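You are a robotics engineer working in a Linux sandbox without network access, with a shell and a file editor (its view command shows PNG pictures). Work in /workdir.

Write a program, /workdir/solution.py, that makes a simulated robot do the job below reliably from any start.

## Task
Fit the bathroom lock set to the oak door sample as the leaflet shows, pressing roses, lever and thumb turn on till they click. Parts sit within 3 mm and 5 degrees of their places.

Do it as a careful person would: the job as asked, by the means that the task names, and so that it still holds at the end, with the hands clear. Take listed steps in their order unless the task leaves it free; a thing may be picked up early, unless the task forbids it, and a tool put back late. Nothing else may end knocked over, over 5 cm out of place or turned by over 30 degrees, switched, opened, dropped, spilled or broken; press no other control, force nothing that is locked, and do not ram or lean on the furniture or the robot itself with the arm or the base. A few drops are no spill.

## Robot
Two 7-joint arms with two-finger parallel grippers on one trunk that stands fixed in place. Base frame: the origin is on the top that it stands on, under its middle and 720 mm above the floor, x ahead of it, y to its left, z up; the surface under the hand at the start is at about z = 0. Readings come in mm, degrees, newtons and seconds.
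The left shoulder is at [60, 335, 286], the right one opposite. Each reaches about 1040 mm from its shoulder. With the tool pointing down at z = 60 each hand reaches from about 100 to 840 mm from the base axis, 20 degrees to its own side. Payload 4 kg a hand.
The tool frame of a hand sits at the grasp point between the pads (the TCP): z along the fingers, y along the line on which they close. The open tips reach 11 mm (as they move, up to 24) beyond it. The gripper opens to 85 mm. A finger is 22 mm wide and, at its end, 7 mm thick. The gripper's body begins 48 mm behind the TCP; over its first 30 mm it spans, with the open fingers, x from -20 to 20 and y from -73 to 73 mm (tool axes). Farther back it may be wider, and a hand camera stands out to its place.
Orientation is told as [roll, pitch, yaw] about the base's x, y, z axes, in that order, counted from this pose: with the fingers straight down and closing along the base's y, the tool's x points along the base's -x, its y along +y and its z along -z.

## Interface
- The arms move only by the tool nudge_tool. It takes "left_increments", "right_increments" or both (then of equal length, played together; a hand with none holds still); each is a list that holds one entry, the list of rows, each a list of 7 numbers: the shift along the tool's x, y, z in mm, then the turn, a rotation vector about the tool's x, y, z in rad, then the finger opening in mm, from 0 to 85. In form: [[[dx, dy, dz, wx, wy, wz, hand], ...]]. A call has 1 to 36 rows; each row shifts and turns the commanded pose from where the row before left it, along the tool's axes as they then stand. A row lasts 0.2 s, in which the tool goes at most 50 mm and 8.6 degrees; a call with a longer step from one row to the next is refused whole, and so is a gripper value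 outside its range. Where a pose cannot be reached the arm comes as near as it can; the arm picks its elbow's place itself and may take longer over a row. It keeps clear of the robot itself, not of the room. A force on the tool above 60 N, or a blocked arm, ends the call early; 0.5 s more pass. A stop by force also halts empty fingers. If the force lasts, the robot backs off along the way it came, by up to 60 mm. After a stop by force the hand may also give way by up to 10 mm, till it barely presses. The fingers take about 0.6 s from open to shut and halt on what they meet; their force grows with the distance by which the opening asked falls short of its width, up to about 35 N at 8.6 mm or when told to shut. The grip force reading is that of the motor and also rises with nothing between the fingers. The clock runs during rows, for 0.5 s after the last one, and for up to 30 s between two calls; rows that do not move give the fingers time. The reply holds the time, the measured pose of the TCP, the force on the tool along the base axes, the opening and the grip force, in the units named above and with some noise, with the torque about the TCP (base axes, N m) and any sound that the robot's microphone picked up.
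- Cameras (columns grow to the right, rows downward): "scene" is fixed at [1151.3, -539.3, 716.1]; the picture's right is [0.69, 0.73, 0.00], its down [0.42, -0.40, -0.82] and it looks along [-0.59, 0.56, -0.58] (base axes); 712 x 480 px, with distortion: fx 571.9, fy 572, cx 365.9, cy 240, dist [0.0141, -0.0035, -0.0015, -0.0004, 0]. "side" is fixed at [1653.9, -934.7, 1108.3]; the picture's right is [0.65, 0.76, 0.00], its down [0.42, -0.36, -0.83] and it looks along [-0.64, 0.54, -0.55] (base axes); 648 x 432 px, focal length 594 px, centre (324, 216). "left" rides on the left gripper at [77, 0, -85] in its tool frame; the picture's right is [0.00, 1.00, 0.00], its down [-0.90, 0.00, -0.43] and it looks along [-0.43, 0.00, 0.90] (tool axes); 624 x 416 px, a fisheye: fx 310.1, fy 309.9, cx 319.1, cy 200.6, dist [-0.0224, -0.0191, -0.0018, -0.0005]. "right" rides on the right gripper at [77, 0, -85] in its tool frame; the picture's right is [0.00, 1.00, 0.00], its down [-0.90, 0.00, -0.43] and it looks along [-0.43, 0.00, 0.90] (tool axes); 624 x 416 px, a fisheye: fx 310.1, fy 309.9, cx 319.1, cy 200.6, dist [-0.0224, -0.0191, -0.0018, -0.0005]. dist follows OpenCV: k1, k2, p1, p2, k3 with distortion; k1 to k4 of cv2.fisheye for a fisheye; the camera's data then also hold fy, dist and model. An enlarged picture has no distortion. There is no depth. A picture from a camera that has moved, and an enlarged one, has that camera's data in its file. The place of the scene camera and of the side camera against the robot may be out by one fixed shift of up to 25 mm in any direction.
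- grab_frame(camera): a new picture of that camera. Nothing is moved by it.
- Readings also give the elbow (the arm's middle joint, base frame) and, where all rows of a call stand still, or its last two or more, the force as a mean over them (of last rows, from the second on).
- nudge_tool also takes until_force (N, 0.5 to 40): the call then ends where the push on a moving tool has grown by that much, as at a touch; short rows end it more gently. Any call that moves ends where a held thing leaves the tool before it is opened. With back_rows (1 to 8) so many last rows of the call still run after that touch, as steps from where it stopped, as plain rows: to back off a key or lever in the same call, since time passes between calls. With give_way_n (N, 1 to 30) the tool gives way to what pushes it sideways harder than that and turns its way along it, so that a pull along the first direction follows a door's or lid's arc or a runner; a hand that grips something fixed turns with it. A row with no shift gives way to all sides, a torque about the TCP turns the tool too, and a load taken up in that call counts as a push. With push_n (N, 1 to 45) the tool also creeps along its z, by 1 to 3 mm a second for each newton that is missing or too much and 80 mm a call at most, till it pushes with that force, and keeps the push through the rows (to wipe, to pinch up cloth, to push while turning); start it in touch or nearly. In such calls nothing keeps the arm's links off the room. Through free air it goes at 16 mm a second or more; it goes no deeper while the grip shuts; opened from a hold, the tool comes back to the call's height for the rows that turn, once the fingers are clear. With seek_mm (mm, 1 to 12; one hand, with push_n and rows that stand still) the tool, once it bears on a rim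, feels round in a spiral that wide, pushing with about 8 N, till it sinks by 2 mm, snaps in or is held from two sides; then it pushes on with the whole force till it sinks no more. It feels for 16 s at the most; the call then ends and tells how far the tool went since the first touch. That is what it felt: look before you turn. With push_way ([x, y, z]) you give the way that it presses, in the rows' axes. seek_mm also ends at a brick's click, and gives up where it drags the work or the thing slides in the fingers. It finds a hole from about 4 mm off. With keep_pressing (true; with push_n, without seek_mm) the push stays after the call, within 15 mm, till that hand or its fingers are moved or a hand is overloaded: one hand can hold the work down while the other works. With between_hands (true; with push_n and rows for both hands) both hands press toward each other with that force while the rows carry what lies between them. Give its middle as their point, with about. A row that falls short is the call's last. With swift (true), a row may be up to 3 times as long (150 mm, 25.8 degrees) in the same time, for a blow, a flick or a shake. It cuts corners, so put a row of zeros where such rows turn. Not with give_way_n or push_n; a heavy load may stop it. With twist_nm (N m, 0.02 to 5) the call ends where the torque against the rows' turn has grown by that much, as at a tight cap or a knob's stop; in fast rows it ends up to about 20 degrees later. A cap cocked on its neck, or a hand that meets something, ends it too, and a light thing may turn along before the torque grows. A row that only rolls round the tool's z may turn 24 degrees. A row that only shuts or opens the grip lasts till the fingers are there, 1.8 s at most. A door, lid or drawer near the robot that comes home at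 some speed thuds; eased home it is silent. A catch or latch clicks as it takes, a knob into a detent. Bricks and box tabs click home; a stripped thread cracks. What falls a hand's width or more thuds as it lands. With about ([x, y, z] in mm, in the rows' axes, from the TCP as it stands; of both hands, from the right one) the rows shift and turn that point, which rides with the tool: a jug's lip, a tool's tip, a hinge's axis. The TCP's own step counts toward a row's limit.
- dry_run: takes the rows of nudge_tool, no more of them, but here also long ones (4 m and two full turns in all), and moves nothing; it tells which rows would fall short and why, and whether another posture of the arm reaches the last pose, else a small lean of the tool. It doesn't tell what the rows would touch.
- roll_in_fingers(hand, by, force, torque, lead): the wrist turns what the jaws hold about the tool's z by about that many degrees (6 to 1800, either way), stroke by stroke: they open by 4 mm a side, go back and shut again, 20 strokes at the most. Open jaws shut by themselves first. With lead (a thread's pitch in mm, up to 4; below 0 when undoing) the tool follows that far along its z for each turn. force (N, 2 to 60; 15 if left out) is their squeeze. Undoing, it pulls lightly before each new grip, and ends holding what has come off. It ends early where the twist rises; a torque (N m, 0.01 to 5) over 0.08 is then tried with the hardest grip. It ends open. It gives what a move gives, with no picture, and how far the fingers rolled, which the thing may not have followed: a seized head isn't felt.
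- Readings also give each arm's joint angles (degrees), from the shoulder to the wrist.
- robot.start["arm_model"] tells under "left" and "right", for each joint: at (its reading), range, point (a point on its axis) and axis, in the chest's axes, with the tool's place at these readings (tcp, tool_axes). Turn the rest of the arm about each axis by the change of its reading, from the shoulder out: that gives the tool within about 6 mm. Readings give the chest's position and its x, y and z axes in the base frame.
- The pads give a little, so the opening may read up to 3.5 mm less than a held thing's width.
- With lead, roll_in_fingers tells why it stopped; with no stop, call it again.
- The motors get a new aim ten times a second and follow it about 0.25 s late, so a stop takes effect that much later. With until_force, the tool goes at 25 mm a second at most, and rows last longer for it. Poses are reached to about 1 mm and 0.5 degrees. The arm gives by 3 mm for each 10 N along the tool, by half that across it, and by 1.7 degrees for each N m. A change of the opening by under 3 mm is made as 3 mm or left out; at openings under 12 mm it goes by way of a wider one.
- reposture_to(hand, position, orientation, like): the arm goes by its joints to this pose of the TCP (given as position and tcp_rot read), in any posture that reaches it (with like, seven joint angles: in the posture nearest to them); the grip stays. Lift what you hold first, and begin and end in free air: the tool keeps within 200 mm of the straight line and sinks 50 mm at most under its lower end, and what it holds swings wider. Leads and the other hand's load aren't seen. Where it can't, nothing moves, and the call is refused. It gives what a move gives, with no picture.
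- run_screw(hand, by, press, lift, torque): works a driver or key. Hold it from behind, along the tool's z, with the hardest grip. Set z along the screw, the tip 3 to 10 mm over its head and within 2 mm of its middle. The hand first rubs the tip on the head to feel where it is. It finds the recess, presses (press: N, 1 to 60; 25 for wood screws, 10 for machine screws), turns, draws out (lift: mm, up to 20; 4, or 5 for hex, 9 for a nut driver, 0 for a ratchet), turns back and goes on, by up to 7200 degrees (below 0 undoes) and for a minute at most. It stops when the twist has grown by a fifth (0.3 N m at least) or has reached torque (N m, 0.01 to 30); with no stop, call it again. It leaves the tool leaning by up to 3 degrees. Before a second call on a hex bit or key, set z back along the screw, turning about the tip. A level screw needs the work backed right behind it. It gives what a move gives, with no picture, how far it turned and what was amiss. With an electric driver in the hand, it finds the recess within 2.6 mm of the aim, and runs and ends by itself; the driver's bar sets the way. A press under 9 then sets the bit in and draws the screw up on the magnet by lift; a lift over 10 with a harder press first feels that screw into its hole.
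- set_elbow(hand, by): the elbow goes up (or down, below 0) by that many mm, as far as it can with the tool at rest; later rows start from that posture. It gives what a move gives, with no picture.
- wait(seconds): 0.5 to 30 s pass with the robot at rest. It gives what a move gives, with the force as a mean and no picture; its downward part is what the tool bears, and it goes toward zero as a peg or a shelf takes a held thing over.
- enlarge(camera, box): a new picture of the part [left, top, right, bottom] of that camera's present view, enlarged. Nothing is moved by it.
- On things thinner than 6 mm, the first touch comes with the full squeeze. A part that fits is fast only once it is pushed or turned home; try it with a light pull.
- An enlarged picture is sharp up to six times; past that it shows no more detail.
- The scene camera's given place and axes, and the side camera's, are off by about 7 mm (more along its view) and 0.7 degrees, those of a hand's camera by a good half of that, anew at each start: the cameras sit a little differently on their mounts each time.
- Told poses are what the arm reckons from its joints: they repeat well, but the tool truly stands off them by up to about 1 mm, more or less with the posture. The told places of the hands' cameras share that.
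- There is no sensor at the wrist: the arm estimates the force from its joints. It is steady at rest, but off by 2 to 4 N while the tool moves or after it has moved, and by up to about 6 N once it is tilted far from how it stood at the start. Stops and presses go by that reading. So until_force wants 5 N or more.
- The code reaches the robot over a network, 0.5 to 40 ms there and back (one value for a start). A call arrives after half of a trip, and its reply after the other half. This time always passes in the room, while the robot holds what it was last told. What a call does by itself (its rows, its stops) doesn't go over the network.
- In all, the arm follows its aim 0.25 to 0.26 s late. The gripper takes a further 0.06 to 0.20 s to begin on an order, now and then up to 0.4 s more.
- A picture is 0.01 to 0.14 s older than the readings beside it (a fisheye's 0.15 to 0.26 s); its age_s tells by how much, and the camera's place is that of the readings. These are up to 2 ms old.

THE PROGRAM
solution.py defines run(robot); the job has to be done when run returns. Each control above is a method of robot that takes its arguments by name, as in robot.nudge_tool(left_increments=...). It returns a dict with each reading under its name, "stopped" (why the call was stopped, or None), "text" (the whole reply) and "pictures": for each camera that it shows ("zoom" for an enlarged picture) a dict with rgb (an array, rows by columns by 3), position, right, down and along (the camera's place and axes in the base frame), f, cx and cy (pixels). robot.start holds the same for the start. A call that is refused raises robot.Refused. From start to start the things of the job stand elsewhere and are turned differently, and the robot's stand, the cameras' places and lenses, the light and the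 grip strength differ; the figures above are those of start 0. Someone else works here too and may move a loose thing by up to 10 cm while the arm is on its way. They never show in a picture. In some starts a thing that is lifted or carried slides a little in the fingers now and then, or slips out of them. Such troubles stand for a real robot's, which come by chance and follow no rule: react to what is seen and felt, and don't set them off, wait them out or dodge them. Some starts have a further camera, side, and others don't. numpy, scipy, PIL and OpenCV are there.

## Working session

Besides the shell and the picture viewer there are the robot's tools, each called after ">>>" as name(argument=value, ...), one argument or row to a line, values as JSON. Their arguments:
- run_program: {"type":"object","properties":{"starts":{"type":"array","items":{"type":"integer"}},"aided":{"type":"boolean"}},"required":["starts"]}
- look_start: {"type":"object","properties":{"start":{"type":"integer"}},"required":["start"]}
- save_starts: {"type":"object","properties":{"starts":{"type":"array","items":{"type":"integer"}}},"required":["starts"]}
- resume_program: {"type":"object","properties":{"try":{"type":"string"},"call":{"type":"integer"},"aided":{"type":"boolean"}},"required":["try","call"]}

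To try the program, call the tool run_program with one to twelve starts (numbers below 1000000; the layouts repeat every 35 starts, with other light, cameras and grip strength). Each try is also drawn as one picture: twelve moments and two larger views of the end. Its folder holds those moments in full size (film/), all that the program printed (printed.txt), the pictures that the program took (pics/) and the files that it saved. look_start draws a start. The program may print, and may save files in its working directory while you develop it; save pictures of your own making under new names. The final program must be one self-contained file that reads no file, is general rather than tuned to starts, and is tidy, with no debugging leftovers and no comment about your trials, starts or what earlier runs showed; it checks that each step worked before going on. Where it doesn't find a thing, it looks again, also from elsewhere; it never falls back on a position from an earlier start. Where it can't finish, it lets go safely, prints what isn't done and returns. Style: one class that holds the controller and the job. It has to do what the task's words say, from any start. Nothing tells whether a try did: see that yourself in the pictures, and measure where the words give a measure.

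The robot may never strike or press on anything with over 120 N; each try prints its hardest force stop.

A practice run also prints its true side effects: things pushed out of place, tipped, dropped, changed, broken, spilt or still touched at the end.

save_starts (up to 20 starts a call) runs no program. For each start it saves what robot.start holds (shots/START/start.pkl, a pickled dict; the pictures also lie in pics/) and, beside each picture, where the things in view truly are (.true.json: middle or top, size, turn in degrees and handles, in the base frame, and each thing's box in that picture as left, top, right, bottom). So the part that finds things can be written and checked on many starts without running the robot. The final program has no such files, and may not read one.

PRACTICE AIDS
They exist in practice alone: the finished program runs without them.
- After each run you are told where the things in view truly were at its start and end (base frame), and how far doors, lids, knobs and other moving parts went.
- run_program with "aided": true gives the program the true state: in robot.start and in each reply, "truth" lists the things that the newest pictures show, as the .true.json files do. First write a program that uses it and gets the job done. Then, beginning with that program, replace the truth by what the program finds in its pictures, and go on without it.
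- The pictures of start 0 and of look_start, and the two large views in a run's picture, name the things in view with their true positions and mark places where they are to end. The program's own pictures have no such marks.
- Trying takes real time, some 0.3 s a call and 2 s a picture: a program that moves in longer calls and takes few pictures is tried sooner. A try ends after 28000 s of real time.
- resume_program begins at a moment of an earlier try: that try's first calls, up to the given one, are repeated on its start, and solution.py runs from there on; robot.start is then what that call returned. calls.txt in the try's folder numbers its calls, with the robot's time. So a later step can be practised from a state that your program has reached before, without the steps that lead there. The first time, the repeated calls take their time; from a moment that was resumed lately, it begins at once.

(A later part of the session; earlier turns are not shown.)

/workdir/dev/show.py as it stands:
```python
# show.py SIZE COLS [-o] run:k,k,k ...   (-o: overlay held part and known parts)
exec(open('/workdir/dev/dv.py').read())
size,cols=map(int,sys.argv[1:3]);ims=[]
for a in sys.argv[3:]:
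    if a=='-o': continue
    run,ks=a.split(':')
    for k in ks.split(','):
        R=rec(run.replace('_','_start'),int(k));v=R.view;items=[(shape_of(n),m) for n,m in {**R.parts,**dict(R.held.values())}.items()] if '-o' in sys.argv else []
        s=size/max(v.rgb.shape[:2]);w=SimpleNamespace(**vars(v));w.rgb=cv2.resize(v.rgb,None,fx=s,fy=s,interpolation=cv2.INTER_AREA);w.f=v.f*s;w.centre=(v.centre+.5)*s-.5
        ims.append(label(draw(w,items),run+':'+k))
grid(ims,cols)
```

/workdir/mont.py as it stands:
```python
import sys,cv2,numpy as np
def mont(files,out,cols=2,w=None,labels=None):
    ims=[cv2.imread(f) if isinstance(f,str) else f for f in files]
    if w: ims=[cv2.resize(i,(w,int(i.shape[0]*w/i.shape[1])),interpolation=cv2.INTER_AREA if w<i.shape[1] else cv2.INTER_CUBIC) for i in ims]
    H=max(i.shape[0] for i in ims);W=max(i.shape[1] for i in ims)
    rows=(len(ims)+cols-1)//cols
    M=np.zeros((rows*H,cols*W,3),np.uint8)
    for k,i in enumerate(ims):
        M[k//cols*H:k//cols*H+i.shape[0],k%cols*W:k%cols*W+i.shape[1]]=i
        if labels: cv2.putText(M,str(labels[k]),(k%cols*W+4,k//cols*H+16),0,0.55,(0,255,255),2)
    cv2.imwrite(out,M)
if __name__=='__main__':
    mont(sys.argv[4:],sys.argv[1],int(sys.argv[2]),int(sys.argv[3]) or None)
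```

>>> run_program(
  starts=[19,22,24,26,27,28,29,30,31,32],
  aided=true,
)

```text
start 19: the program ran to its end; ended at 963 s after 498 calls; force stops 0; side effects: none; picture: runs/031_start19/film.png
truly, at the start (base frame, mm): tubular latch middle [311.0, 181.0, 13.0], turned 42.0 degrees; thick spindle middle [155.0, 115.0, 46.0], turned 0.0 degrees; tubular bolt middle [312.0, -51.0, 10.0], turned 119.0 degrees; thin spindle middle [155.0, 50.0, 42.0], turned 0.0 degrees; door rose middle [461.0, -3.0, 9.0], turned 89.0 degrees; door rose middle [560.0, -59.0, 9.0], turned -145.0 degrees; lever handle middle [645.0, 72.0, 24.0], turned -61.0 degrees; thumb turn middle [814.0, 62.0, 24.0], turned 109.0 degrees; step ladder middle [480.0, 650.0, 175.0], turned 90.0 degrees
truly, at the end (base frame, mm): tubular latch middle [435.0, 81.0, 44.0], turned 0.0 degrees; thick spindle middle [435.0, 107.0, 52.0], turned -90.0 degrees; tubular bolt middle [520.0, 86.0, 44.0], turned 0.0 degrees; thin spindle middle [520.0, 107.0, 48.0], turned 90.0 degrees; door rose middle [435.0, 107.0, 66.0], turned -180.0 degrees; door rose middle [520.0, 107.0, 66.0], turned 180.0 degrees; lever handle middle [435.0, 159.0, 95.0], turned 0.0 degrees; thumb turn middle [520.0, 107.0, 87.0], turned -180.0 degrees; step ladder middle [480.0, 650.0, 175.0], turned 90.0 degrees
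latch: the latch has slipped out of the fingers
The lock set is fitted.

start 22: the program ran to its end; ended at 898 s after 475 calls; force stops 0; side effects: none; picture: runs/031_start22/film.png
truly, at the start (base frame, mm): tubular latch middle [232.0, 286.0, 11.0], turned 6.0 degrees; thick spindle middle [120.0, 184.0, 46.0], turned -45.0 degrees; tubular bolt middle [170.0, -100.0, 10.0], turned 98.0 degrees; thin spindle middle [74.0, 138.0, 42.0], turned -45.0 degrees; door rose middle [483.0, 18.0, 9.0], turned -14.0 degrees; door rose middle [284.0, -162.0, 9.0], turned -46.0 degrees; lever handle middle [638.0, -341.0, 10.0], turned 93.0 degrees; thumb turn middle [518.0, -277.0, 24.0], turned -80.0 degrees; step ladder middle [728.0, 332.0, 175.0], turned 45.0 degrees; lock set leaflet middle [757.0, -169.0, 133.0], turned -46.0 degrees
truly, at the end (base frame, mm): tubular latch middle [294.0, -38.0, 44.0], turned -45.0 degrees; thick spindle middle [313.0, -20.0, 52.0], turned -45.0 degrees; tubular bolt middle [358.0, -96.0, 44.0], turned -45.0 degrees; thin spindle middle [372.0, -80.0, 48.0], turned -135.0 degrees; door rose middle [373.0, -80.0, 66.0], turned -45.0 degrees; door rose middle [313.0, -20.0, 66.0], turned -45.0 degrees; lever handle middle [348.0, 18.0, 95.0], turned -43.0 degrees; thumb turn middle [373.0, -80.0, 87.0], turned -45.0 degrees
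The lock set is fitted.

start 24: the program ran to its end; ended at 1016 s after 512 calls; force stops 0; side effects: none; picture: runs/031_start24/film.png
truly, at the start (base frame, mm): tubular latch middle [232.0, -12.0, 13.0], turned 8.0 degrees; thick spindle middle [155.0, 115.0, 46.0], turned 0.0 degrees; tubular bolt middle [182.0, 201.0, 10.0], turned -87.0 degrees; thin spindle middle [155.0, 50.0, 42.0], turned 0.0 degrees; door rose middle [538.0, -5.0, 9.0], turned 102.0 degrees; door rose middle [466.0, 210.0, 9.0], turned -152.0 degrees; lever handle middle [882.0, -5.0, 10.0], turned 161.0 degrees; thumb turn middle [624.0, 151.0, 13.0], turned -180.0 degrees; step ladder middle [480.0, 650.0, 175.0], turned 90.0 degrees
truly, at the end (base frame, mm): tubular latch middle [435.0, 81.0, 44.0], turned 0.0 degrees; thick spindle middle [435.0, 107.0, 52.0], turned -90.0 degrees; tubular bolt middle [520.0, 86.0, 44.0], turned 0.0 degrees; thin spindle middle [520.0, 107.0, 48.0], turned 90.0 degrees; door rose middle [520.0, 107.0, 66.0], turned -180.0 degrees; door rose middle [435.0, 107.0, 66.0], turned -180.0 degrees; lever handle middle [435.0, 159.0, 95.0], turned 0.0 degrees; thumb turn middle [520.0, 107.0, 87.0], turned -179.0 degrees; step ladder middle [480.0, 650.0, 175.0], turned 90.0 degrees
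The lock set is fitted.

start 26: the program ran to its end; ended at 1069 s after 547 calls; force stops 0; side effects: none; picture: runs/031_start26/film.png
truly, at the start (base frame, mm): tubular latch middle [105.0, 213.0, 11.0], turned -111.0 degrees; thick spindle middle [155.0, 115.0, 46.0], turned 0.0 degrees; tubular bolt middle [451.0, 213.0, 10.0], turned -71.0 degrees; thin spindle middle [155.0, 50.0, 42.0], turned 0.0 degrees; door rose middle [430.0, -60.0, 9.0], turned 26.0 degrees; door rose middle [575.0, 214.0, 9.0], turned 63.0 degrees; lever handle middle [590.0, -7.0, 24.0], turned -97.0 degrees; thumb turn middle [754.0, -29.0, 10.0], turned -87.0 degrees; step ladder middle [480.0, 650.0, 175.0], turned 90.0 degrees
truly, at the end (base frame, mm): tubular latch middle [435.0, 81.0, 44.0], turned 0.0 degrees; thick spindle middle [435.0, 107.0, 52.0], turned -90.0 degrees; tubular bolt middle [520.0, 85.0, 44.0], turned 0.0 degrees; thin spindle middle [520.0, 107.0, 48.0], turned 90.0 degrees; door rose middle [435.0, 107.0, 66.0], turned 0.0 degrees; door rose middle [520.0, 107.0, 66.0], turned 1.0 degrees; lever handle middle [434.0, 159.0, 95.0], turned 2.0 degrees; thumb turn middle [520.0, 107.0, 87.0], turned 1.0 degrees; step ladder middle [480.0, 650.0, 175.0], turned 90.0 degrees
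latch: the right hand did not arrive: it fell short
latch: the right hand did not arrive: it fell short
The lock set is fitted.

start 27: the program ran to its end; ended at 987 s after 502 calls; force stops 0; side effects: none; picture: runs/031_start27/film.png
truly, at the start (base frame, mm): tubular latch middle [434.0, -167.0, 11.0], turned -139.0 degrees; thick spindle middle [155.0, 115.0, 46.0], turned 0.0 degrees; tubular bolt middle [421.0, -20.0, 10.0], turned 112.0 degrees; thin spindle middle [155.0, 50.0, 42.0], turned 0.0 degrees; door rose middle [532.0, 209.0, 9.0], turned -18.0 degrees; door rose middle [510.0, -8.0, 9.0], turned 176.0 degrees; lever handle middle [744.0, 117.0, 24.0], turned 105.0 degrees; thumb turn middle [725.0, -47.0, 10.0], turned 13.0 degrees
truly, at the end (base frame, mm): tubular latch middle [435.0, 81.0, 44.0], turned 0.0 degrees; thick spindle middle [435.0, 107.0, 52.0], turned -90.0 degrees; tubular bolt middle [520.0, 85.0, 44.0], turned 0.0 degrees; thin spindle middle [520.0, 107.0, 48.0], turned 90.0 degrees; door rose middle [435.0, 107.0, 66.0], turned 0.0 degrees; door rose middle [520.0, 107.0, 66.0], turned -180.0 degrees; lever handle middle [435.0, 159.0, 95.0], turned 0.0 degrees; thumb turn middle [520.0, 107.0, 87.0], turned 180.0 degrees; step ladder middle [480.0, 650.0, 175.0], turned 90.0 degrees
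first rose: the fingers did not get it
first rose: it is no longer where it was
The lock set is fitted.

start 28: the program ran to its end; ended at 1061 s after 557 calls; force stops 0; side effects: none; picture: runs/031_start28/film.png
truly, at the start (base frame, mm): tubular latch middle [317.0, -67.0, 11.0], turned -154.0 degrees; thick spindle middle [155.0, 115.0, 46.0], turned 0.0 degrees; tubular bolt middle [204.0, -55.0, 10.0], turned 39.0 degrees; thin spindle middle [155.0, 50.0, 42.0], turned 0.0 degrees; door rose middle [450.0, 3.0, 9.0], turned -74.0 degrees; door rose middle [745.0, -122.0, 9.0], turned 68.0 degrees; lever handle middle [479.0, 4.0, 10.0], turned 163.0 degrees; thumb turn middle [836.0, 167.0, 13.0], turned 89.0 degrees
truly, at the end (base frame, mm): tubular latch middle [435.0, 81.0, 44.0], turned 0.0 degrees; thick spindle middle [435.0, 107.0, 52.0], turned 0.0 degrees; tubular bolt middle [520.0, 86.0, 44.0], turned 0.0 degrees; thin spindle middle [520.0, 107.0, 48.0], turned 90.0 degrees; door rose middle [520.0, 107.0, 66.0], turned -179.0 degrees; door rose middle [435.0, 107.0, 66.0], turned 0.0 degrees; lever handle middle [435.0, 159.0, 95.0], turned 0.0 degrees; thumb turn middle [520.0, 107.0, 87.0], turned -180.0 degrees; step ladder middle [480.0, 650.0, 175.0], turned 90.0 degrees
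first rose: the first rose has slipped out of the fingers
first rose: the first rose has slipped out of the fingers
lever: the lever has slipped out of the fingers
The lock set is fitted.

start 29: the program ran to its end; ended at 999 s after 503 calls; force stops 0; side effects: none; picture: runs/031_start29/film.png
truly, at the start (base frame, mm): tubular latch middle [244.0, 123.0, 17.0], turned 55.0 degrees; thick spindle middle [155.0, 115.0, 46.0], turned 0.0 degrees; tubular bolt middle [432.0, 10.0, 10.0], turned 14.0 degrees; thin spindle middle [155.0, 50.0, 42.0], turned 0.0 degrees; door rose middle [922.0, 58.0, 9.0], turned 116.0 degrees; door rose middle [530.0, -36.0, 9.0], turned -3.0 degrees; lever handle middle [745.0, 111.0, 24.0], turned -26.0 degrees; thumb turn middle [685.0, 87.0, 24.0], turned 48.0 degrees; step ladder middle [480.0, 650.0, 175.0], turned 90.0 degrees
truly, at the end (base frame, mm): tubular latch middle [435.0, 81.0, 44.0], turned 0.0 degrees; thick spindle middle [435.0, 107.0, 52.0], turned 0.0 degrees; tubular bolt middle [520.0, 86.0, 44.0], turned 0.0 degrees; thin spindle middle [520.0, 107.0, 48.0], turned 90.0 degrees; door rose middle [435.0, 107.0, 66.0], turned 0.0 degrees; door rose middle [520.0, 107.0, 66.0], turned 0.0 degrees; lever handle middle [435.0, 159.0, 95.0], turned 0.0 degrees; thumb turn middle [520.0, 107.0, 87.0], turned 180.0 degrees; step ladder middle [480.0, 650.0, 175.0], turned 90.0 degrees
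second rose: the second rose has slipped out of the fingers
The lock set is fitted.

start 30: the program ran to its end; ended at 1166 s after 614 calls; force stops 0; side effects: none; picture: runs/031_start30/film.png
truly, at the start (base frame, mm): tubular latch middle [287.0, 131.0, 17.0], turned 70.0 degrees; thick spindle middle [155.0, 115.0, 46.0], turned 0.0 degrees; tubular bolt middle [373.0, -27.0, 10.0], turned 46.0 degrees; thin spindle middle [155.0, 50.0, 42.0], turned 0.0 degrees; door rose middle [553.0, -30.0, 9.0], turned -114.0 degrees; door rose middle [560.0, -110.0, 9.0], turned -11.0 degrees; lever handle middle [794.0, 124.0, 24.0], turned 117.0 degrees; thumb turn middle [681.0, 111.0, 24.0], turned -46.0 degrees; step ladder middle [480.0, 650.0, 175.0], turned 90.0 degrees
truly, at the end (base frame, mm): tubular latch middle [435.0, 81.0, 44.0], turned 0.0 degrees; thick spindle middle [435.0, 107.0, 52.0], turned 0.0 degrees; tubular bolt middle [520.0, 86.0, 44.0], turned 0.0 degrees; thin spindle middle [520.0, 107.0, 48.0], turned 0.0 degrees; door rose middle [435.0, 107.0, 66.0], turned -180.0 degrees; door rose middle [520.0, 107.0, 66.0], turned 0.0 degrees; lever handle middle [435.0, 159.0, 95.0], turned 0.0 degrees; thumb turn middle [520.0, 107.0, 87.0], turned -178.0 degrees; step ladder middle [480.0, 650.0, 175.0], turned 90.0 degrees
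thick spindle: the thick spindle has slipped out of the fingers
second rose: the fingers did not get it
second rose: it is no longer where it was
second rose: the second rose has slipped out of the fingers
lever: the lever has slipped out of the fingers
lever: it is no longer where it was
The lock set is fitted.

start 31: the program ran to its end; ended at 1167 s after 564 calls; force stops 0; side effects: none; picture: runs/031_start31/film.png
truly, at the start (base frame, mm): tubular latch middle [508.0, -89.0, 11.0], turned -133.0 degrees; thick spindle middle [155.0, 115.0, 46.0], turned 0.0 degrees; tubular bolt middle [286.0, 125.0, 18.0], turned 126.0 degrees; thin spindle middle [155.0, 50.0, 42.0], turned 0.0 degrees; door rose middle [657.0, -127.0, 9.0], turned 58.0 degrees; door rose middle [810.0, -23.0, 11.0], turned 86.0 degrees; lever handle middle [846.0, 102.0, 24.0], turned 58.0 degrees; thumb turn middle [733.0, 77.0, 24.0], turned -122.0 degrees
truly, at the end (base frame, mm): tubular latch middle [435.0, 81.0, 44.0], turned 0.0 degrees; thick spindle middle [199.0, 122.0, 46.0], turned -15.0 degrees; tubular bolt middle [520.0, 86.0, 44.0], turned 0.0 degrees; thin spindle middle [155.0, 50.0, 42.0], turned 0.0 degrees; door rose middle [657.0, -127.0, 9.0], turned 58.0 degrees; door rose middle [810.0, -23.0, 11.0], turned 86.0 degrees; lever handle middle [846.0, 102.0, 24.0], turned 58.0 degrees; thumb turn middle [733.0, 77.0, 24.0], turned -122.0 degrees; step ladder middle [480.0, 650.0, 175.0], turned 90.0 degrees
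thick spindle: the thick spindle has slipped out of the fingers
thick spindle: it is no longer where it was
thick spindle: it is no longer where it was
thick spindle: it is no longer where it was
thick spindle: it is no longer where it was
thick spindle: it is no longer where it was
thick spindle: it is no longer where it was
thick spindle: it is no longer where it was
thick spindle: it is no longer where it was
thick spindle: it is no longer where it was
thick spindle: it is no longer where it was
thick spindle: it is no longer where it was
The thick spindle could not be fitted.
Not fitted: thick spindle, thin spindle, first rose, second rose, lever, thumb turn

start 32: the program ran to its end; ended at 1178 s after 601 calls; force stops 0; side effects: none; picture: runs/031_start32/film.png
truly, at the start (base frame, mm): tubular latch middle [280.0, 273.0, 11.0], turned -177.0 degrees; thick spindle middle [105.0, 115.0, 46.0], turned 0.0 degrees; tubular bolt middle [330.0, -139.0, 10.0], turned -99.0 degrees; thin spindle middle [105.0, 50.0, 42.0], turned 0.0 degrees; door rose middle [490.0, -65.0, 9.0], turned -56.0 degrees; door rose middle [529.0, 217.0, 9.0], turned 65.0 degrees; lever handle middle [788.0, 50.0, 18.0], turned -78.0 degrees; thumb turn middle [713.0, -29.0, 10.0], turned 3.0 degrees; step ladder middle [430.0, 650.0, 175.0], turned 90.0 degrees
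truly, at the end (base frame, mm): tubular latch middle [385.0, 81.0, 44.0], turned 0.0 degrees; thick spindle middle [385.0, 107.0, 52.0], turned 0.0 degrees; tubular bolt middle [470.0, 85.0, 44.0], turned 0.0 degrees; thin spindle middle [470.0, 107.0, 48.0], turned 90.0 degrees; door rose middle [470.0, 107.0, 66.0], turned 1.0 degrees; door rose middle [385.0, 107.0, 66.0], turned -1.0 degrees; lever handle middle [385.0, 159.0, 95.0], turned 0.0 degrees; thumb turn middle [470.0, 107.0, 87.0], turned -180.0 degrees; step ladder middle [430.0, 650.0, 175.0], turned 90.0 degrees
latch: the latch has slipped out of the fingers
thick spindle: the thick spindle has slipped out of the fingers
first rose: it has slipped in the fingers
second rose: the second rose has slipped out of the fingers
The lock set is fitted.
```

```bash
cd /workdir; grep -v 'feel\|slide_in\|REFUSED' runs/031_start31/log.txt | sed -n '/fit_part bolt/,$p' | cut -c1-220 | head -40; echo; grep -B8 -A6 'fell short' runs/031_start26/log.txt | cut -c1-250 | head -50
```

```text
 292 c140 fit_part bolt v24-30 
 303 c147  locate thick spindle v31-32 sc0.00  err [-0.2  0.2 -0.5] tilt 0/0 yaw 0
 303 c147  plan_pick thick spindle  right cost 0.5 lean 0 w8 open 26 fits True
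 317 c155   grip right thick spindle  gap 8.0
 319 c156  pick thick spindle v33-33 m0.40
 320 c157     > LOST reposture_to thud the thick spindle has slipped out of the fingers
 320 c157  !! insert right the thick spindle has slipped out of the fingers
 393 c191  survey  v34-44 thin sp[-325.   -0.   42.] first r[331. -73.   8.] second [ 177. -178.    8.] lever[364.  50.  24.] thumb t[254.  27.  18.] ERR 0 2 2 3 6
 402 c197   in_seat thick spindle  shown 0.12
 402 c197  examine thick spindle v45-46 False
 411 c203  !! locate thick spindle it is no longer where it was
 494 c238  survey  v49-59 thin sp[-325.   -0.   42.] first r[ 178. -178.    7.] second [331. -73.   9.] lever[362.  48.  24.] thumb t[254.  28.  19.] ERR 0 2 1 6 4
 507 c245   in_seat thick spindle  shown 0.09
 507 c245  examine thick spindle v60-61 False
 516 c251  !! locate thick spindle it is no longer where it was
 581 c279  survey  v64-72 thin sp[-325.   -0.   42.] first r[331. -73.   9.] second [ 178. -179.    8.] lever[366.  54.  21.] thumb t[254.  27.  22.] ERR 0 2 2 2 2
 590 c285   in_seat thick spindle  shown 0.11
 590 c285  examine thick spindle v73-74 False
 600 c291  !! locate thick spindle it is no longer where it was
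 633 c313  survey  v77-83 thin sp[-325.   -0.   42.] first r[331. -73.   9.] second [ 178. -178.    8.] lever[366.  54.  20.] thumb t[254.  28.  21.] ERR 0 2 2 4 3
 661 c319   in_seat thick spindle  shown 0.08
 661 c319  examine thick spindle v84-85 False
 670 c325  !! locate thick spindle it is no longer where it was
 703 c347  survey  v88-94 thin sp[-325.   -0.   42.] first r[ 178. -179.    9.] second [331. -73.   9.] lever[367.  56.  13.] thumb t[254.  28.  19.] thick s[128.  92.  10.] ERR 0 2 2 11 5 411
 737 c353  !! locate thick spindle it is no longer where it was
 769 c375  survey  v97-103 thin sp[-325.   -0.   42.] first r[331. -73.   9.] second [ 178. -178.    9.] lever[366.  54.  21.] thumb t[254.  28.  20.] ERR 0 1 2 3 3
 797 c381   in_seat thick spindle  shown 0.08
 797 c381  examine thick spindle v104-105 False
 806 c387  !! locate thick spindle it is no longer where it was
 875 c415  survey  v108-116 thin sp[-325.   -0.   42.] first r[331. -73.   9.] second [ 178. -178.    8.] lever[363.  54.  21.] thumb t[255.  28.  22.] ERR 0 2 2 4 2
 884 c421   in_seat thick spindle  shown 0.09
 884 c421  examine thick spindle v117-118 False
 894 c427  !! locate thick spindle it is no longer where it was
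 926 c449  survey  v121-127 thin sp[-325.   -0.   42.] first r[ 176. -179.   13.] second [331. -73.   9.] lever[368.  53.  19.] thumb t[254.  27.  23.] ERR 0 5 1 5 1
 951 c455   in_seat thick spindle  shown 0.10
 951 c455  examine thick spindle v128-129 False
 960 c461  !! locate thick spindle it is no longer where it was
 993 c483  survey  v132-138 thin sp[-325.   -0.   42.] first r[331. -73.  10.] second [ 178. -178.    9.] lever[366.  54.  21.] thumb t[253.  27.  26.] ERR 0 1 2 3 3
1018 c489   in_seat thick spindle  shown 0.09
1018 c489  examine thick spindle v139-140 False

 111 c66  survey  v11-17 thick s[-325.   65.   46.] thin sp[-325.    0.   42.] bolt[-30. 164.  12.] first r[ -50. -111.    8.] second [ 94. 164.   9.] latch[-376.  163.    9.] lever[109. -59.  27.] thumb t[274. -79.   9.] ERR 1 1 2 1 1 2 3 1
 111 c66 get_bearings  v0-17 door [479.6  50.6  -0.4] -0.1 scene True leaflet True
 148 c72  locate latch v18-19 sc0.73  err [-0.8  1.8 -0.1] tilt 4/4 yaw -0
 148 c72  plan_pick latch  right cost 2.0 lean 4 w20 open 38 fits True
 159 c74   REFUSED reposture_to was refused: it found no way there; nothing moved right [ 36.2  31.3 -10.6 106.9   9.8  78.2  -1.1] [ 76.5  41.7 -12.6  80.8   5.4  57.1  70.1] [ 17.9 -20.   -0.9 103.9  -0.6  96.  -88.8]
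 162 c75   REFUSED reposture_to was refused: it found no way there; nothing moved right [ 55.6  36.9 -13.1  93.5   8.6  68.1  33.4] [ 76.5  41.7 -12.6  80.8   5.4  57.1  70.1] [ 17.9 -20.   -0.9 103.9  -0.6  96.  -88.8]
 163 c76   REFUSED reposture_to was refused: it found no way there; nothing moved right [ 65.4  39.5 -14.   87.    7.9  62.8  51. ] [ 76.5  41.7 -12.6  80.8   5.4  57.1  70.1] [ 17.9 -20.   -0.9 103.9  -0.6  96.  -88.8]
 164 c77   REFUSED reposture_to was refused: it found no way there; nothing moved right [ 70.1  40.8 -14.9  83.9   7.9  59.9  59.6] [ 76.5  41.7 -12.6  80.8   5.4  57.1  70.1] [ 17.9 -20.   -0.9 103.9  -0.6  96.  -88.8]
 170 c84  !! pick latch the right hand did not arrive: it fell short
 186 c92  locate latch v21-22 sc0.75  err [-0.3  2.  -0.1] tilt 4/4 yaw -0
 186 c92  plan_pick latch  right cost 1.5 lean 4 w20 open 38 fits True
 195 c94   REFUSED reposture_to was refused: it found no way there; nothing moved right [37.8 10.6 -6.1 92.6  0.7 76.3 67.9] [80.7 40.8 -5.3 81.5 -0.2 56.3 74.4] [  9.7 -20.   -0.4 104.1   0.   95.9  -9.1]
 196 c95   REFUSED reposture_to was refused: it found no way there; nothing moved right [58.1 25.7 -7.6 87.3  1.3 66.  70. ] [80.7 40.8 -5.3 81.5 -0.2 56.3 74.4] [  9.7 -20.   -0.4 104.1   0.   95.9  -9.1]
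 198 c96   REFUSED reposture_to was refused: it found no way there; nothing moved right [67.9 33.4 -8.7 84.4  1.9 61.  71.1] [80.7 40.8 -5.3 81.5 -0.2 56.3 74.4] [  9.7 -20.   -0.4 104.1   0.1  95.9  -9.1]
 199 c97  !! pick latch the right hand did not arrive: it fell short
 214 c105  locate latch v23-24 sc0.73  err [-0.8  2.   0. ] tilt 4/4 yaw -0
 214 c105  plan_pick latch  right cost 1.3 lean 14 w20 open 38 fits True
 230 c114   grip right latch  gap 19.9
 232 c115  pick latch v25-25 m0.57
 232 c115   REFUSED reposture_to was refused: it found no way there; nothing moved right [ 72.4  40.3 -10.2  84.6  -8.9  52.8  84.3] [ 61.8  36.1   4.4  79.5  -7.5  61.6 -82.1] [  0.7 -20.    0.3 104.    0.1  96.1  89.8]
 232 c115   REFUSED reposture_to was refused: it found no way there; nothing moved right [ 72.4  40.3 -10.2  84.6  -8.9  52.8  84.3] [67.1 38.2 -2.9 82.  -8.2 57.2  1.1] [  0.7 -20.    0.3 104.    0.1  96.1  89.8]
```

```bash
cd /workdir; cat src/40_parts.py
```

```text
# ---------------------------------------------------------------- finding the loose parts

SURE, LUG_DARKNESS = 0.47, 0.25


def floor_at(door, points):
    """The height of what a part lies on there, the low boards aside."""
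    return DOOR_TOP * (distance(DOOR.solids, moved(inv(door), points) * (1, 1, 0) + 40 * Z) < 0)


def read_metal(view, door, furniture):
    """Adds maps to the view: for steel and for brass, the evidence for and against it in each pixel.
    Pixels whose background is not plain table or board count neither way."""
    size = view.rgb.shape[1::-1]
    coarse = (size[0] // 5, size[1] // 5)
    uv = (np.dstack(np.meshgrid(*map(np.arange, coarse))) + 0.5) * size / coarse - 0.5
    eye, sights = view.camera[:3, 3], rays(view, uv.reshape(-1, 2)) @ view.camera[:3, :3].T
    spots, above = (eye + sights * (eye[2] - z) / np.maximum(-sights[:, 2:], 1e-3) for z in (6, DOOR_TOP + 9))
    on_door = floor_at(door, above) > 0
    spots[on_door] = above[on_door]
    local = moved(inv(door), spots)
    known = (distance([WORKTOP], local) < 0) | on_door
    large = [s for s in furniture if s.half.min() > 10.5 or s.half.max() > 150] + view.screens
    known[known] = ~hidden(large, spots[known], eye, -8)
    to_board = distance(BOARDS, local - 3 * Z)
    near_board = (to_board < 16) | on_door | hidden(RACKS, local, moved(inv(door), eye))
    _, red, yellow = np.moveaxis(log_colours(view), 2, 0)

    def usual(image, where, otherwise):
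        values = cv2.resize(image, coarse, interpolation=cv2.INTER_AREA).ravel()[known & where]
        return np.median(values) if len(values) > 60 else otherwise

    def spread_out(values, operation):
        return cv2.resize(operation(np.float32(values).reshape(coarse[::-1]), np.ones((3, 3))), size)

    warmth = min(usual(red + yellow, ~near_board, 0.38), usual(red + yellow, to_board < -2, 0.38))
    table = usual(yellow, ~near_board, 0.15)
    board = usual(yellow, to_board < -2, table + 0.3)
    lit = ramp(view.rgb.max(2), 40, 70)
    steel = ramp(warmth - red - yellow, 0.08, 0.21) * lit
    brass = ramp(yellow - spread_out(np.where(near_board, board, table), cv2.dilate), 0.13, 0.3) * lit
    weight = spread_out(known, cv2.erode)[..., None]
    view.metal = {name: np.uint8(255 * np.dstack([m, 1 - m]) * weight) for name, m in (('steel', steel), ('brass', brass))}
    return view


def edge_distances(view):
    """For eight directions, each pixel's distance (in quarters) from a faint and from a clear edge that runs that way."""
    if 'edges' not in view.blurs:
        image = smoothed(view, 0.5)
        dx, dy = (cv2.Sobel(image, -1, *d) / (0.5 + image[..., :1] / 240) for d in ((1, 0), (0, 1)))
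        strongest = (dx ** 2 + dy ** 2).argmax(2)[..., None]
        dx, dy = (np.take_along_axis(d, strongest, 2)[..., 0] for d in (dx, dy))
        heading = np.arctan2(dx, -dy) * 8 / np.pi
        found = [cv2.Canny(np.int16(dx), np.int16(dy), 0.7 * level, level, L2gradient=True) > 0 for level in (22, 70)]
        view.blurs['edges'] = np.array([np.dstack([
            cv2.convertScaleAbs(np.minimum(cv2.distanceTransform(np.uint8(~(edges & along)), cv2.DIST_L2, 3), 64), alpha=4)
            for edges in found]) for along in (np.abs((heading - k + 4) % 8 - 4) < 1.1 for k in range(8))])
    return view.blurs['edges']


def metal_spots(views, door, colour):
    """Patches of the worktop where the views agree on seeing that metal, the clearest first."""
    grid = moved(door, ground(*((c - h, c + h) for c, h in zip(WORKTOP.frame[:2, 3], WORKTOP.half)), 0, 3))
    grid[..., 2] = floor_at(door, grid)
    best = np.zeros(grid.shape[:2], np.float32)
    for height in (12, 20, 30):
        seen = np.zeros(grid.shape[:2] + (2,), np.float32)
        for view in views:
            uv = project(view, grid + height * Z)
            seen += sample(view.metal[colour], uv) / 255 * within(view, uv)[..., None]
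        best = np.maximum(best, cv2.GaussianBlur(seen[..., 0] / (seen.sum(2) + 0.3), (0, 0), 1.5))
    count, labels = cv2.connectedComponents(np.uint8(best > 0.3))
    blobs = sorted((labels == k for k in range(1, count)), key=lambda blob: -best[blob].sum())
    return [grid[blob] for blob in blobs if blob.sum() >= 8]


def aspects(model):
    """What shows of the model from all round: edge points, their tangents, face points, their normals."""
    if not hasattr(model, 'aspects'):
        k = np.arange(200) + 0.5
        sights = np.c_[np.cos(2.4 * k), np.sin(2.4 * k), 0 * k] * np.sqrt(1 - (1 - k / 100) ** 2)[:, None] + (1 - k / 100)[:, None] * Z
        tables, areas = [], []
        for sight in sights:
            p, t, _ = visible_edges(model, model.middle + 300 * sight)
            flat = model.points @ frame(0 * Z, sight, X + 0.37 * Y)[:3, :3]
            order = np.argsort(-flat[:, 2] - 2 * model.normals @ sight)
            shown = order[np.unique(np.floor(flat[order, :2] / 3.5) @ (1, 1000), return_index=True)[1]]
            edge, face = (np.linspace(0, n - 1, 90).astype(int) for n in (len(p), len(shown)))
            tables.append([p[edge], t[edge], model.points[shown[face]], model.normals[shown[face]]])
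            areas.append(len(shown))
        model.aspects = sights, np.float32(tables), np.array(areas) / max(areas)
    return model.aspects


def agreement(model, views, poses, blur):
    """How well the model in each pose agrees with the views, in edges and in colour, give or take blur mm.
    Sides that lack the colour count little against it, since they mirror the table."""
    if len(poses) > 500:
        return np.concatenate([agreement(model, views, some, blur) for some in np.array_split(poses, len(poses) // 400 + 1)])
    sights, tables, areas = aspects(model)
    middles, total = moved_by_each(poses, model.middle), np.zeros(len(poses))
    for view in views:
        to_eye = view.camera[:3, 3] - middles
        aspect = ((to_eye[:, None] @ poses[:, :3, :3])[:, 0] @ sights.T).argmax(1)
        scale = view.f / norm(to_eye.mean(0))
        to_camera = np.float32(inv(view.camera) @ poses)
        turned = (tables[aspect].reshape(len(poses), -1, 3) @ to_camera[:, :3, :3].swapaxes(1, 2)).reshape(len(poses), 4, -1, 3)
        edge, face = (turned[:, i] + to_camera[:, None, :3, 3] for i in (0, 2))
        uv, ahead, inner = (np.float32(view.centre) + np.float32(view.f) * p[..., :2] / p[..., 2:] for p in (edge, edge + turned[:, 1], face))
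        heading = np.rint(np.arctan2(ahead[..., 1] - uv[..., 1], ahead[..., 0] - uv[..., 0]) * 8 / np.pi).astype(int) % 8
        column, row = (np.clip(uv[..., i] + 0.5, 0, view.rgb.shape[1 - i] - 1).astype(int) for i in (0, 1))
        misses = np.float32(edge_distances(view)[heading, row, column]) / (4 * max(blur * scale, 1.2))
        key = model.colour, round(blur * scale / 2 + 0.5)
        if key not in view.blurs:
            view.blurs[key] = cv2.GaussianBlur(view.metal[model.colour], (0, 0), key[1])
        seen = cv2.remap(view.blurs[key], inner, None, cv2.INTER_LINEAR) / np.float32(255)
        upward = np.clip(0.25 + turned[:, 3] @ np.float32(view.camera[2, :3]), 0.1, 1)
        total += (1 / (1 + misses ** 2)).mean((1, 2)) + 0.6 * areas[aspect] * (seen[..., 0] - upward * seen[..., 1]).mean(1)
    lowest = (poses[:, 2, :3] @ model.points[::5].T).min(1) + poses[:, 2, 3]
    return total / len(views) - 0.01 * np.maximum(np.minimum(np.abs(lowest - 9), np.abs(lowest - 9 - DOOR_TOP)) - 10, 0)


def moved_by_each(poses, point):
    return poses[:, :3, :3] @ point + poses[:, :3, 3]


def likely_poses(model, views, spots, random, lean):
    """Poses over the spots that agree best with the views, climbed to from random ones, unlike each other."""
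    count = 4000
    upward = random.uniform(np.cos(np.radians(lean)), 1, count)
    angles = np.c_[random.uniform(0, 2 * np.pi, count), np.arccos(upward), random.uniform(0, 2 * np.pi, count)]
    turns = Rotation.from_euler('ZYZ', angles).as_matrix()
    middles = (spots[random.integers(len(spots), size=count)] + spots[random.integers(len(spots), size=count)]) / 2
    middles[:, 2] += random.uniform(0, 14, count) - ((model.points[::7] - model.middle) @ turns[:, 2].T).min(0)

    def as_poses():
        poses = np.tile(np.eye(4), (len(turns), 1, 1))
        poses[:, :3, :3], poses[:, :3, 3] = turns, middles - turns @ model.middle
        return poses

    best = np.argsort(-agreement(model, views, as_poses(), 6))
    for keep, blur, step in ((300, 5, 5), (200, 4, 4), (150, 3, 3), (120, 2.5, 2.5), (100, 2, 2), (80, 1.5, 1.5), (60, 1.2, 1), (40, 1, 0.7)):
        turns, middles = np.repeat(turns[best[:keep]], 12, 0), np.repeat(middles[best[:keep]], 12, 0)
        noise = random.normal(0, step, (keep, 12, 6)) * (random.random((keep, 12, 6)) < 0.5)
        noise[:, 0] = 0
        noise = noise.reshape(-1, 6)
        turns = turns @ Rotation.from_rotvec(noise[:, 3:] / model.arms).as_matrix()
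        middles = middles + noise[:, :3] * (1, 1, 0.6)
        toppled = turns[:, 2, 2] < np.cos(np.radians(min(lean + 10, 180)))
        scores = (agreement(model, views, as_poses(), blur) - toppled).reshape(keep, 12)
        best = (np.arange(keep) * 12 + scores.argmax(1))[np.argsort(-scores.max(1))]
    found = []
    for m in as_poses()[best]:
        if all(unlike(model, m, other) > 2.5 for other in found):
            found.append(m)
    return found


def unlike(model, a, b):
    """How far the model's surface in one pose stands out of the model in the other."""
    return float(np.percentile(distance(model.solids, moved(inv(a) @ b, model.points[::5])), 97))


def onto_lugs(views, rose):
    """The rose's pose turned so that its lugs lie on the darkest two spots of its underside, and how dark these are."""
    angles = np.radians(np.arange(0, 360, 2))
    rings = np.array([np.c_[r * np.cos(angles), r * np.sin(angles), z + 0 * angles] for r in (18, 19, 20) for z in (-1, -2.5, -4)])
    facing = [view for view in views if moved(inv(rose), view.camera[:3, 3])[2] < -60]
    shades = [np.log(sample(view.rgb, project(view, moved(rose, rings))).max(2) + 8.0).mean(0) for view in facing]
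    dark = np.mean([np.median(shade) - shade for shade in shades] or [0 * angles], 0)
    dark = np.mean([np.roll(dark, k) for k in range(-2, 3)], 0).reshape(2, -1)
    pairs = (dark.min(0) + dark.mean(0)) / 2
    return rose @ turn(Z, 2 * pairs.argmax()), pairs.max()


def true_side(views, rose):
    """A lying rose is upside down if its lugs show."""
    over = shift(z=9) @ turn(X, 180)
    upright = rose if rose[2, 2] > 0 else rose @ over
    flipped, dark = onto_lugs(views, upright @ over)
    return flipped if dark > LUG_DARKNESS else upright


def settle(model, views, guess, furniture=(), reaches=(4, 2, 1, 0.7)):
    """Fits the edges near the guess; gives how well the model then agrees with the views, and its pose."""
    m, match = fit_pose(model, views, guess, (5, 5, 5, 10, 10, 10), reaches, furniture)
    if model.way is Y and m[2, 2] < 0:
        m = m @ turn(Y, 180)
    if model is ROSE:
        m, match = fit_pose(model, views, true_side(views, m), (2, 2, 2, 3, 3, 0.1), reaches[1:], furniture)
    in_view = min(1, len(support(model, views, m, furniture)) / (0.25 * len(model.edges)))
    return (match * in_view + agreement(model, views, m[None], 0.8)[0]) / 2, m


def bedded(model, m, supports):
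    """The pose raised or lowered a little, so that the part rests on what is under it."""
    gap = distance(supports, moved(m, model.points[model.normals @ m[2, :3] < -0.5])).min()
    return shift(z=-gap) @ m if abs(gap) < 3.5 else m


def search(model, views, spots, random, furniture, lean=None, tries=6):
    guesses = likely_poses(model, views, spots, random, lean or model.lean)
    return max((settle(model, views, m, furniture) for m in guesses[:tries]), key=rating)


def clearest(views, point, door, count=3):
    """The views that show the surroundings of the point best."""
    ring, worth, body = point + 25 * np.array([X, -X, Y, -Y, 0 * Z]), [], placed(door, DOOR.solids)
    ring = np.r_[ring[distance(body, ring) > 8], [point]]
    for view in views:
        uv, eye = project(view, ring), view.camera[:3, 3]
        seen = sample(view.metal['steel'], uv[None])[0].sum(1) / 255 * within(view, uv, 20) * ~hidden(body, ring, eye)
        worth.append(seen.mean() ** 2 * min(1.3, view.f / norm(point - eye)))
    return [views[k] for k in np.argsort(worth)[::-1][:count] if worth[k] > max(0.12, 0.35 * max(worth))]


def solids_of(parts):
    return [s for name, m in parts.items() for s in placed(m, shape_of(name).solids)]


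def unclaimed(patch, parts):
    return patch[np.min([distance(solids_of(parts), patch + z * Z) for z in (10, 25, 45)], 0) > 10]


def identify(names, known, views, door, furniture, random, tumbled):
    """Poses for the named parts. Distinctive shapes go first; each takes the patches that it explains."""
    patches = {colour: metal_spots(views, door, colour) for colour in ('steel', 'brass')}
    found, tried = dict(known), {}
    for name in sorted(names, key=lambda n: (n in SPINDLE_RACK, n == 'thumb turn', n == 'lever', n == 'latch')):
        model, best = shape_of(name), (SURE, None)
        for k, patch in enumerate(patches[model.colour]):
            patch = unclaimed(patch, found)
            seen_by = clearest(views, patch.mean(0) + 15 * Z, door) if len(patch) > len(model.points) / 18 else None
            if not seen_by:
                continue
            key = id(model), k, len(patch)
            if key not in tried:
                leans = {model.lean, 180 if tumbled else model.lean}
                score, m = max((search(model, seen_by, patch, random, furniture, lean, 4) for lean in leans), key=rating)
                covered = np.min([distance(placed(m, model.solids), patch + z * Z) for z in (10, 25)], 0) < 12
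                tried[key] = score - 0.15 * (1 - covered.mean()), m
            points = moved(tried[key][1], model.points)
            if max((distance(solids_of(found), points) < 1).mean(), (distance(furniture, points) < -1.5).mean()) < 0.25:
                best = max(best, tried[key], key=rating)
        if best[1] is not None:
            found[name] = best[1]
    return found
```

```bash
cd /workdir; export OMP_NUM_THREADS=1 OPENBLAS_NUM_THREADS=1; sed -n '/^def unslim/,$p' dev/dv.py; python3 dev/show.py 420 3 031_31:34,35,36,47,48,62
```

```text
def unslim(d):
    v=SimpleNamespace(**d);v.rgb=cv2.imdecode(d['rgb'],1);v.blurs={};v.screens=[Solid(*s) for s in d['screens']];return v
DATA={int(f.split('start')[1].split('/')[0]):f for f in sorted(glob.glob('/workdir/runs/0[12][90]_start*/data.pkl'))}
def data(st):
    D=pickle.load(open(DATA[st],'rb'))
    for k in ('cal','survey'): D[k]=[unslim(v) for v in D[k]]
    D['scene']=unslim(D['scene']);D['close']=[(t,p,[unslim(v) for v in vs]) for t,p,vs in D['close']]
    return SimpleNamespace(**D)
bgr=lambda v:v.rgb[...,::-1].copy()
KIND={'tubular latch':'latch','tubular bolt':'bolt','door rose':'rose','lever handle':'lever','thumb turn':'thumb turn','thick spindle':'thick spindle','thin spindle':'thin spindle'}
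def furn(D): return placed(D.door,FIXTURES+LADDER)+placed(D.leaflet,LEAFLET.solids)+MAST+[BEHIND]
def err(t,m):
    sh=SHAPES[KIND[t['name']]];e=moved(m,sh.middle)-t['centre'];tilt=np.degrees(np.arccos(np.clip(m[2,2],-1,1)))
    return e,tilt-t['tilt'],(heading_of(m)-t['yaw']+90)%180-90
def crop(v,items,p,r=75,size=200):
    c=project(v,np.array(p,float));h=r*v.f/norm(p-v.camera[:3,3]);k=size/(2*h)
    w=SimpleNamespace(**vars(v));w.rgb=cv2.warpAffine(v.rgb,np.array([[k,0,size/2-k*c[0]],[0,k,size/2-k*c[1]]]),(size,size),flags=cv2.INTER_CUBIC);w.f=v.f*k;w.centre=(v.centre-c)*k+size/2
    return draw(w,items)
def rec(run,k):
    R=SimpleNamespace(**pickle.load(open(glob.glob(f'/workdir/runs/{run}')[0]+'/views/%03d.pkl'%k,'rb')));R.view=unslim(R.view);R.held={h:(l['name'],R.tools[h]@l['pose']) for h,l in R.loads.items() if l};return R
def grid(ims,cols,out='v/a.png',size=None):
    if size: ims=[cv2.resize(i,(size,int(size*i.shape[0]/i.shape[1])),interpolation=cv2.INTER_AREA) for i in ims]
    H,W=max(i.shape[0] for i in ims),max(i.shape[1] for i in ims);o=np.zeros((H*-(-len(ims)//cols),W*cols,3),np.uint8)
    for k,i in enumerate(ims): o[k//cols*H:k//cols*H+i.shape[0],k%cols*W:k%cols*W+i.shape[1]]=i
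    cv2.imwrite('/workdir/'+out,o)
def label(im,t): return cv2.putText(im,str(t),(4,18),0,.55,(255,255,0),2)
def fitter(R):
    s=LockFitter.__new__(LockFitter);s.door,s.leaflet,s.parts,s.fitted=R.door,R.leaflet,dict(R.parts),list(R.fitted)
    s.loads={h:(SimpleNamespace(**l) if l else None) for h,l in R.loads.items()};s.tool=lambda h:R.tools[h];s.random=np.random.default_rng(0)
    return s
def votes(v,model,m,screens=(),size=500,reach=.7):
    e=find_edges(model,v,inv(v.camera)@m,reach,screens);k=size/max(v.rgb.shape[:2]);im=cv2.resize(bgr(v),None,fx=k,fy=k,interpolation=cv2.INTER_AREA)
    if e is None: return im
    soft=np.maximum(.22*reach,e.blur);w=(e.strength/(1+(e.offsets/soft)**2)**2).max(1)
    for u,a in zip(project(v,moved(m,e.points)),w): cv2.circle(im,tuple((((u+.5)*k-.5)*16).astype(int)),16,(0,int(min(255,a*500)),int(max(0,255-a*500))),-1,cv2.LINE_AA,4)
    return label(im,'%.2f'%w.mean())
```

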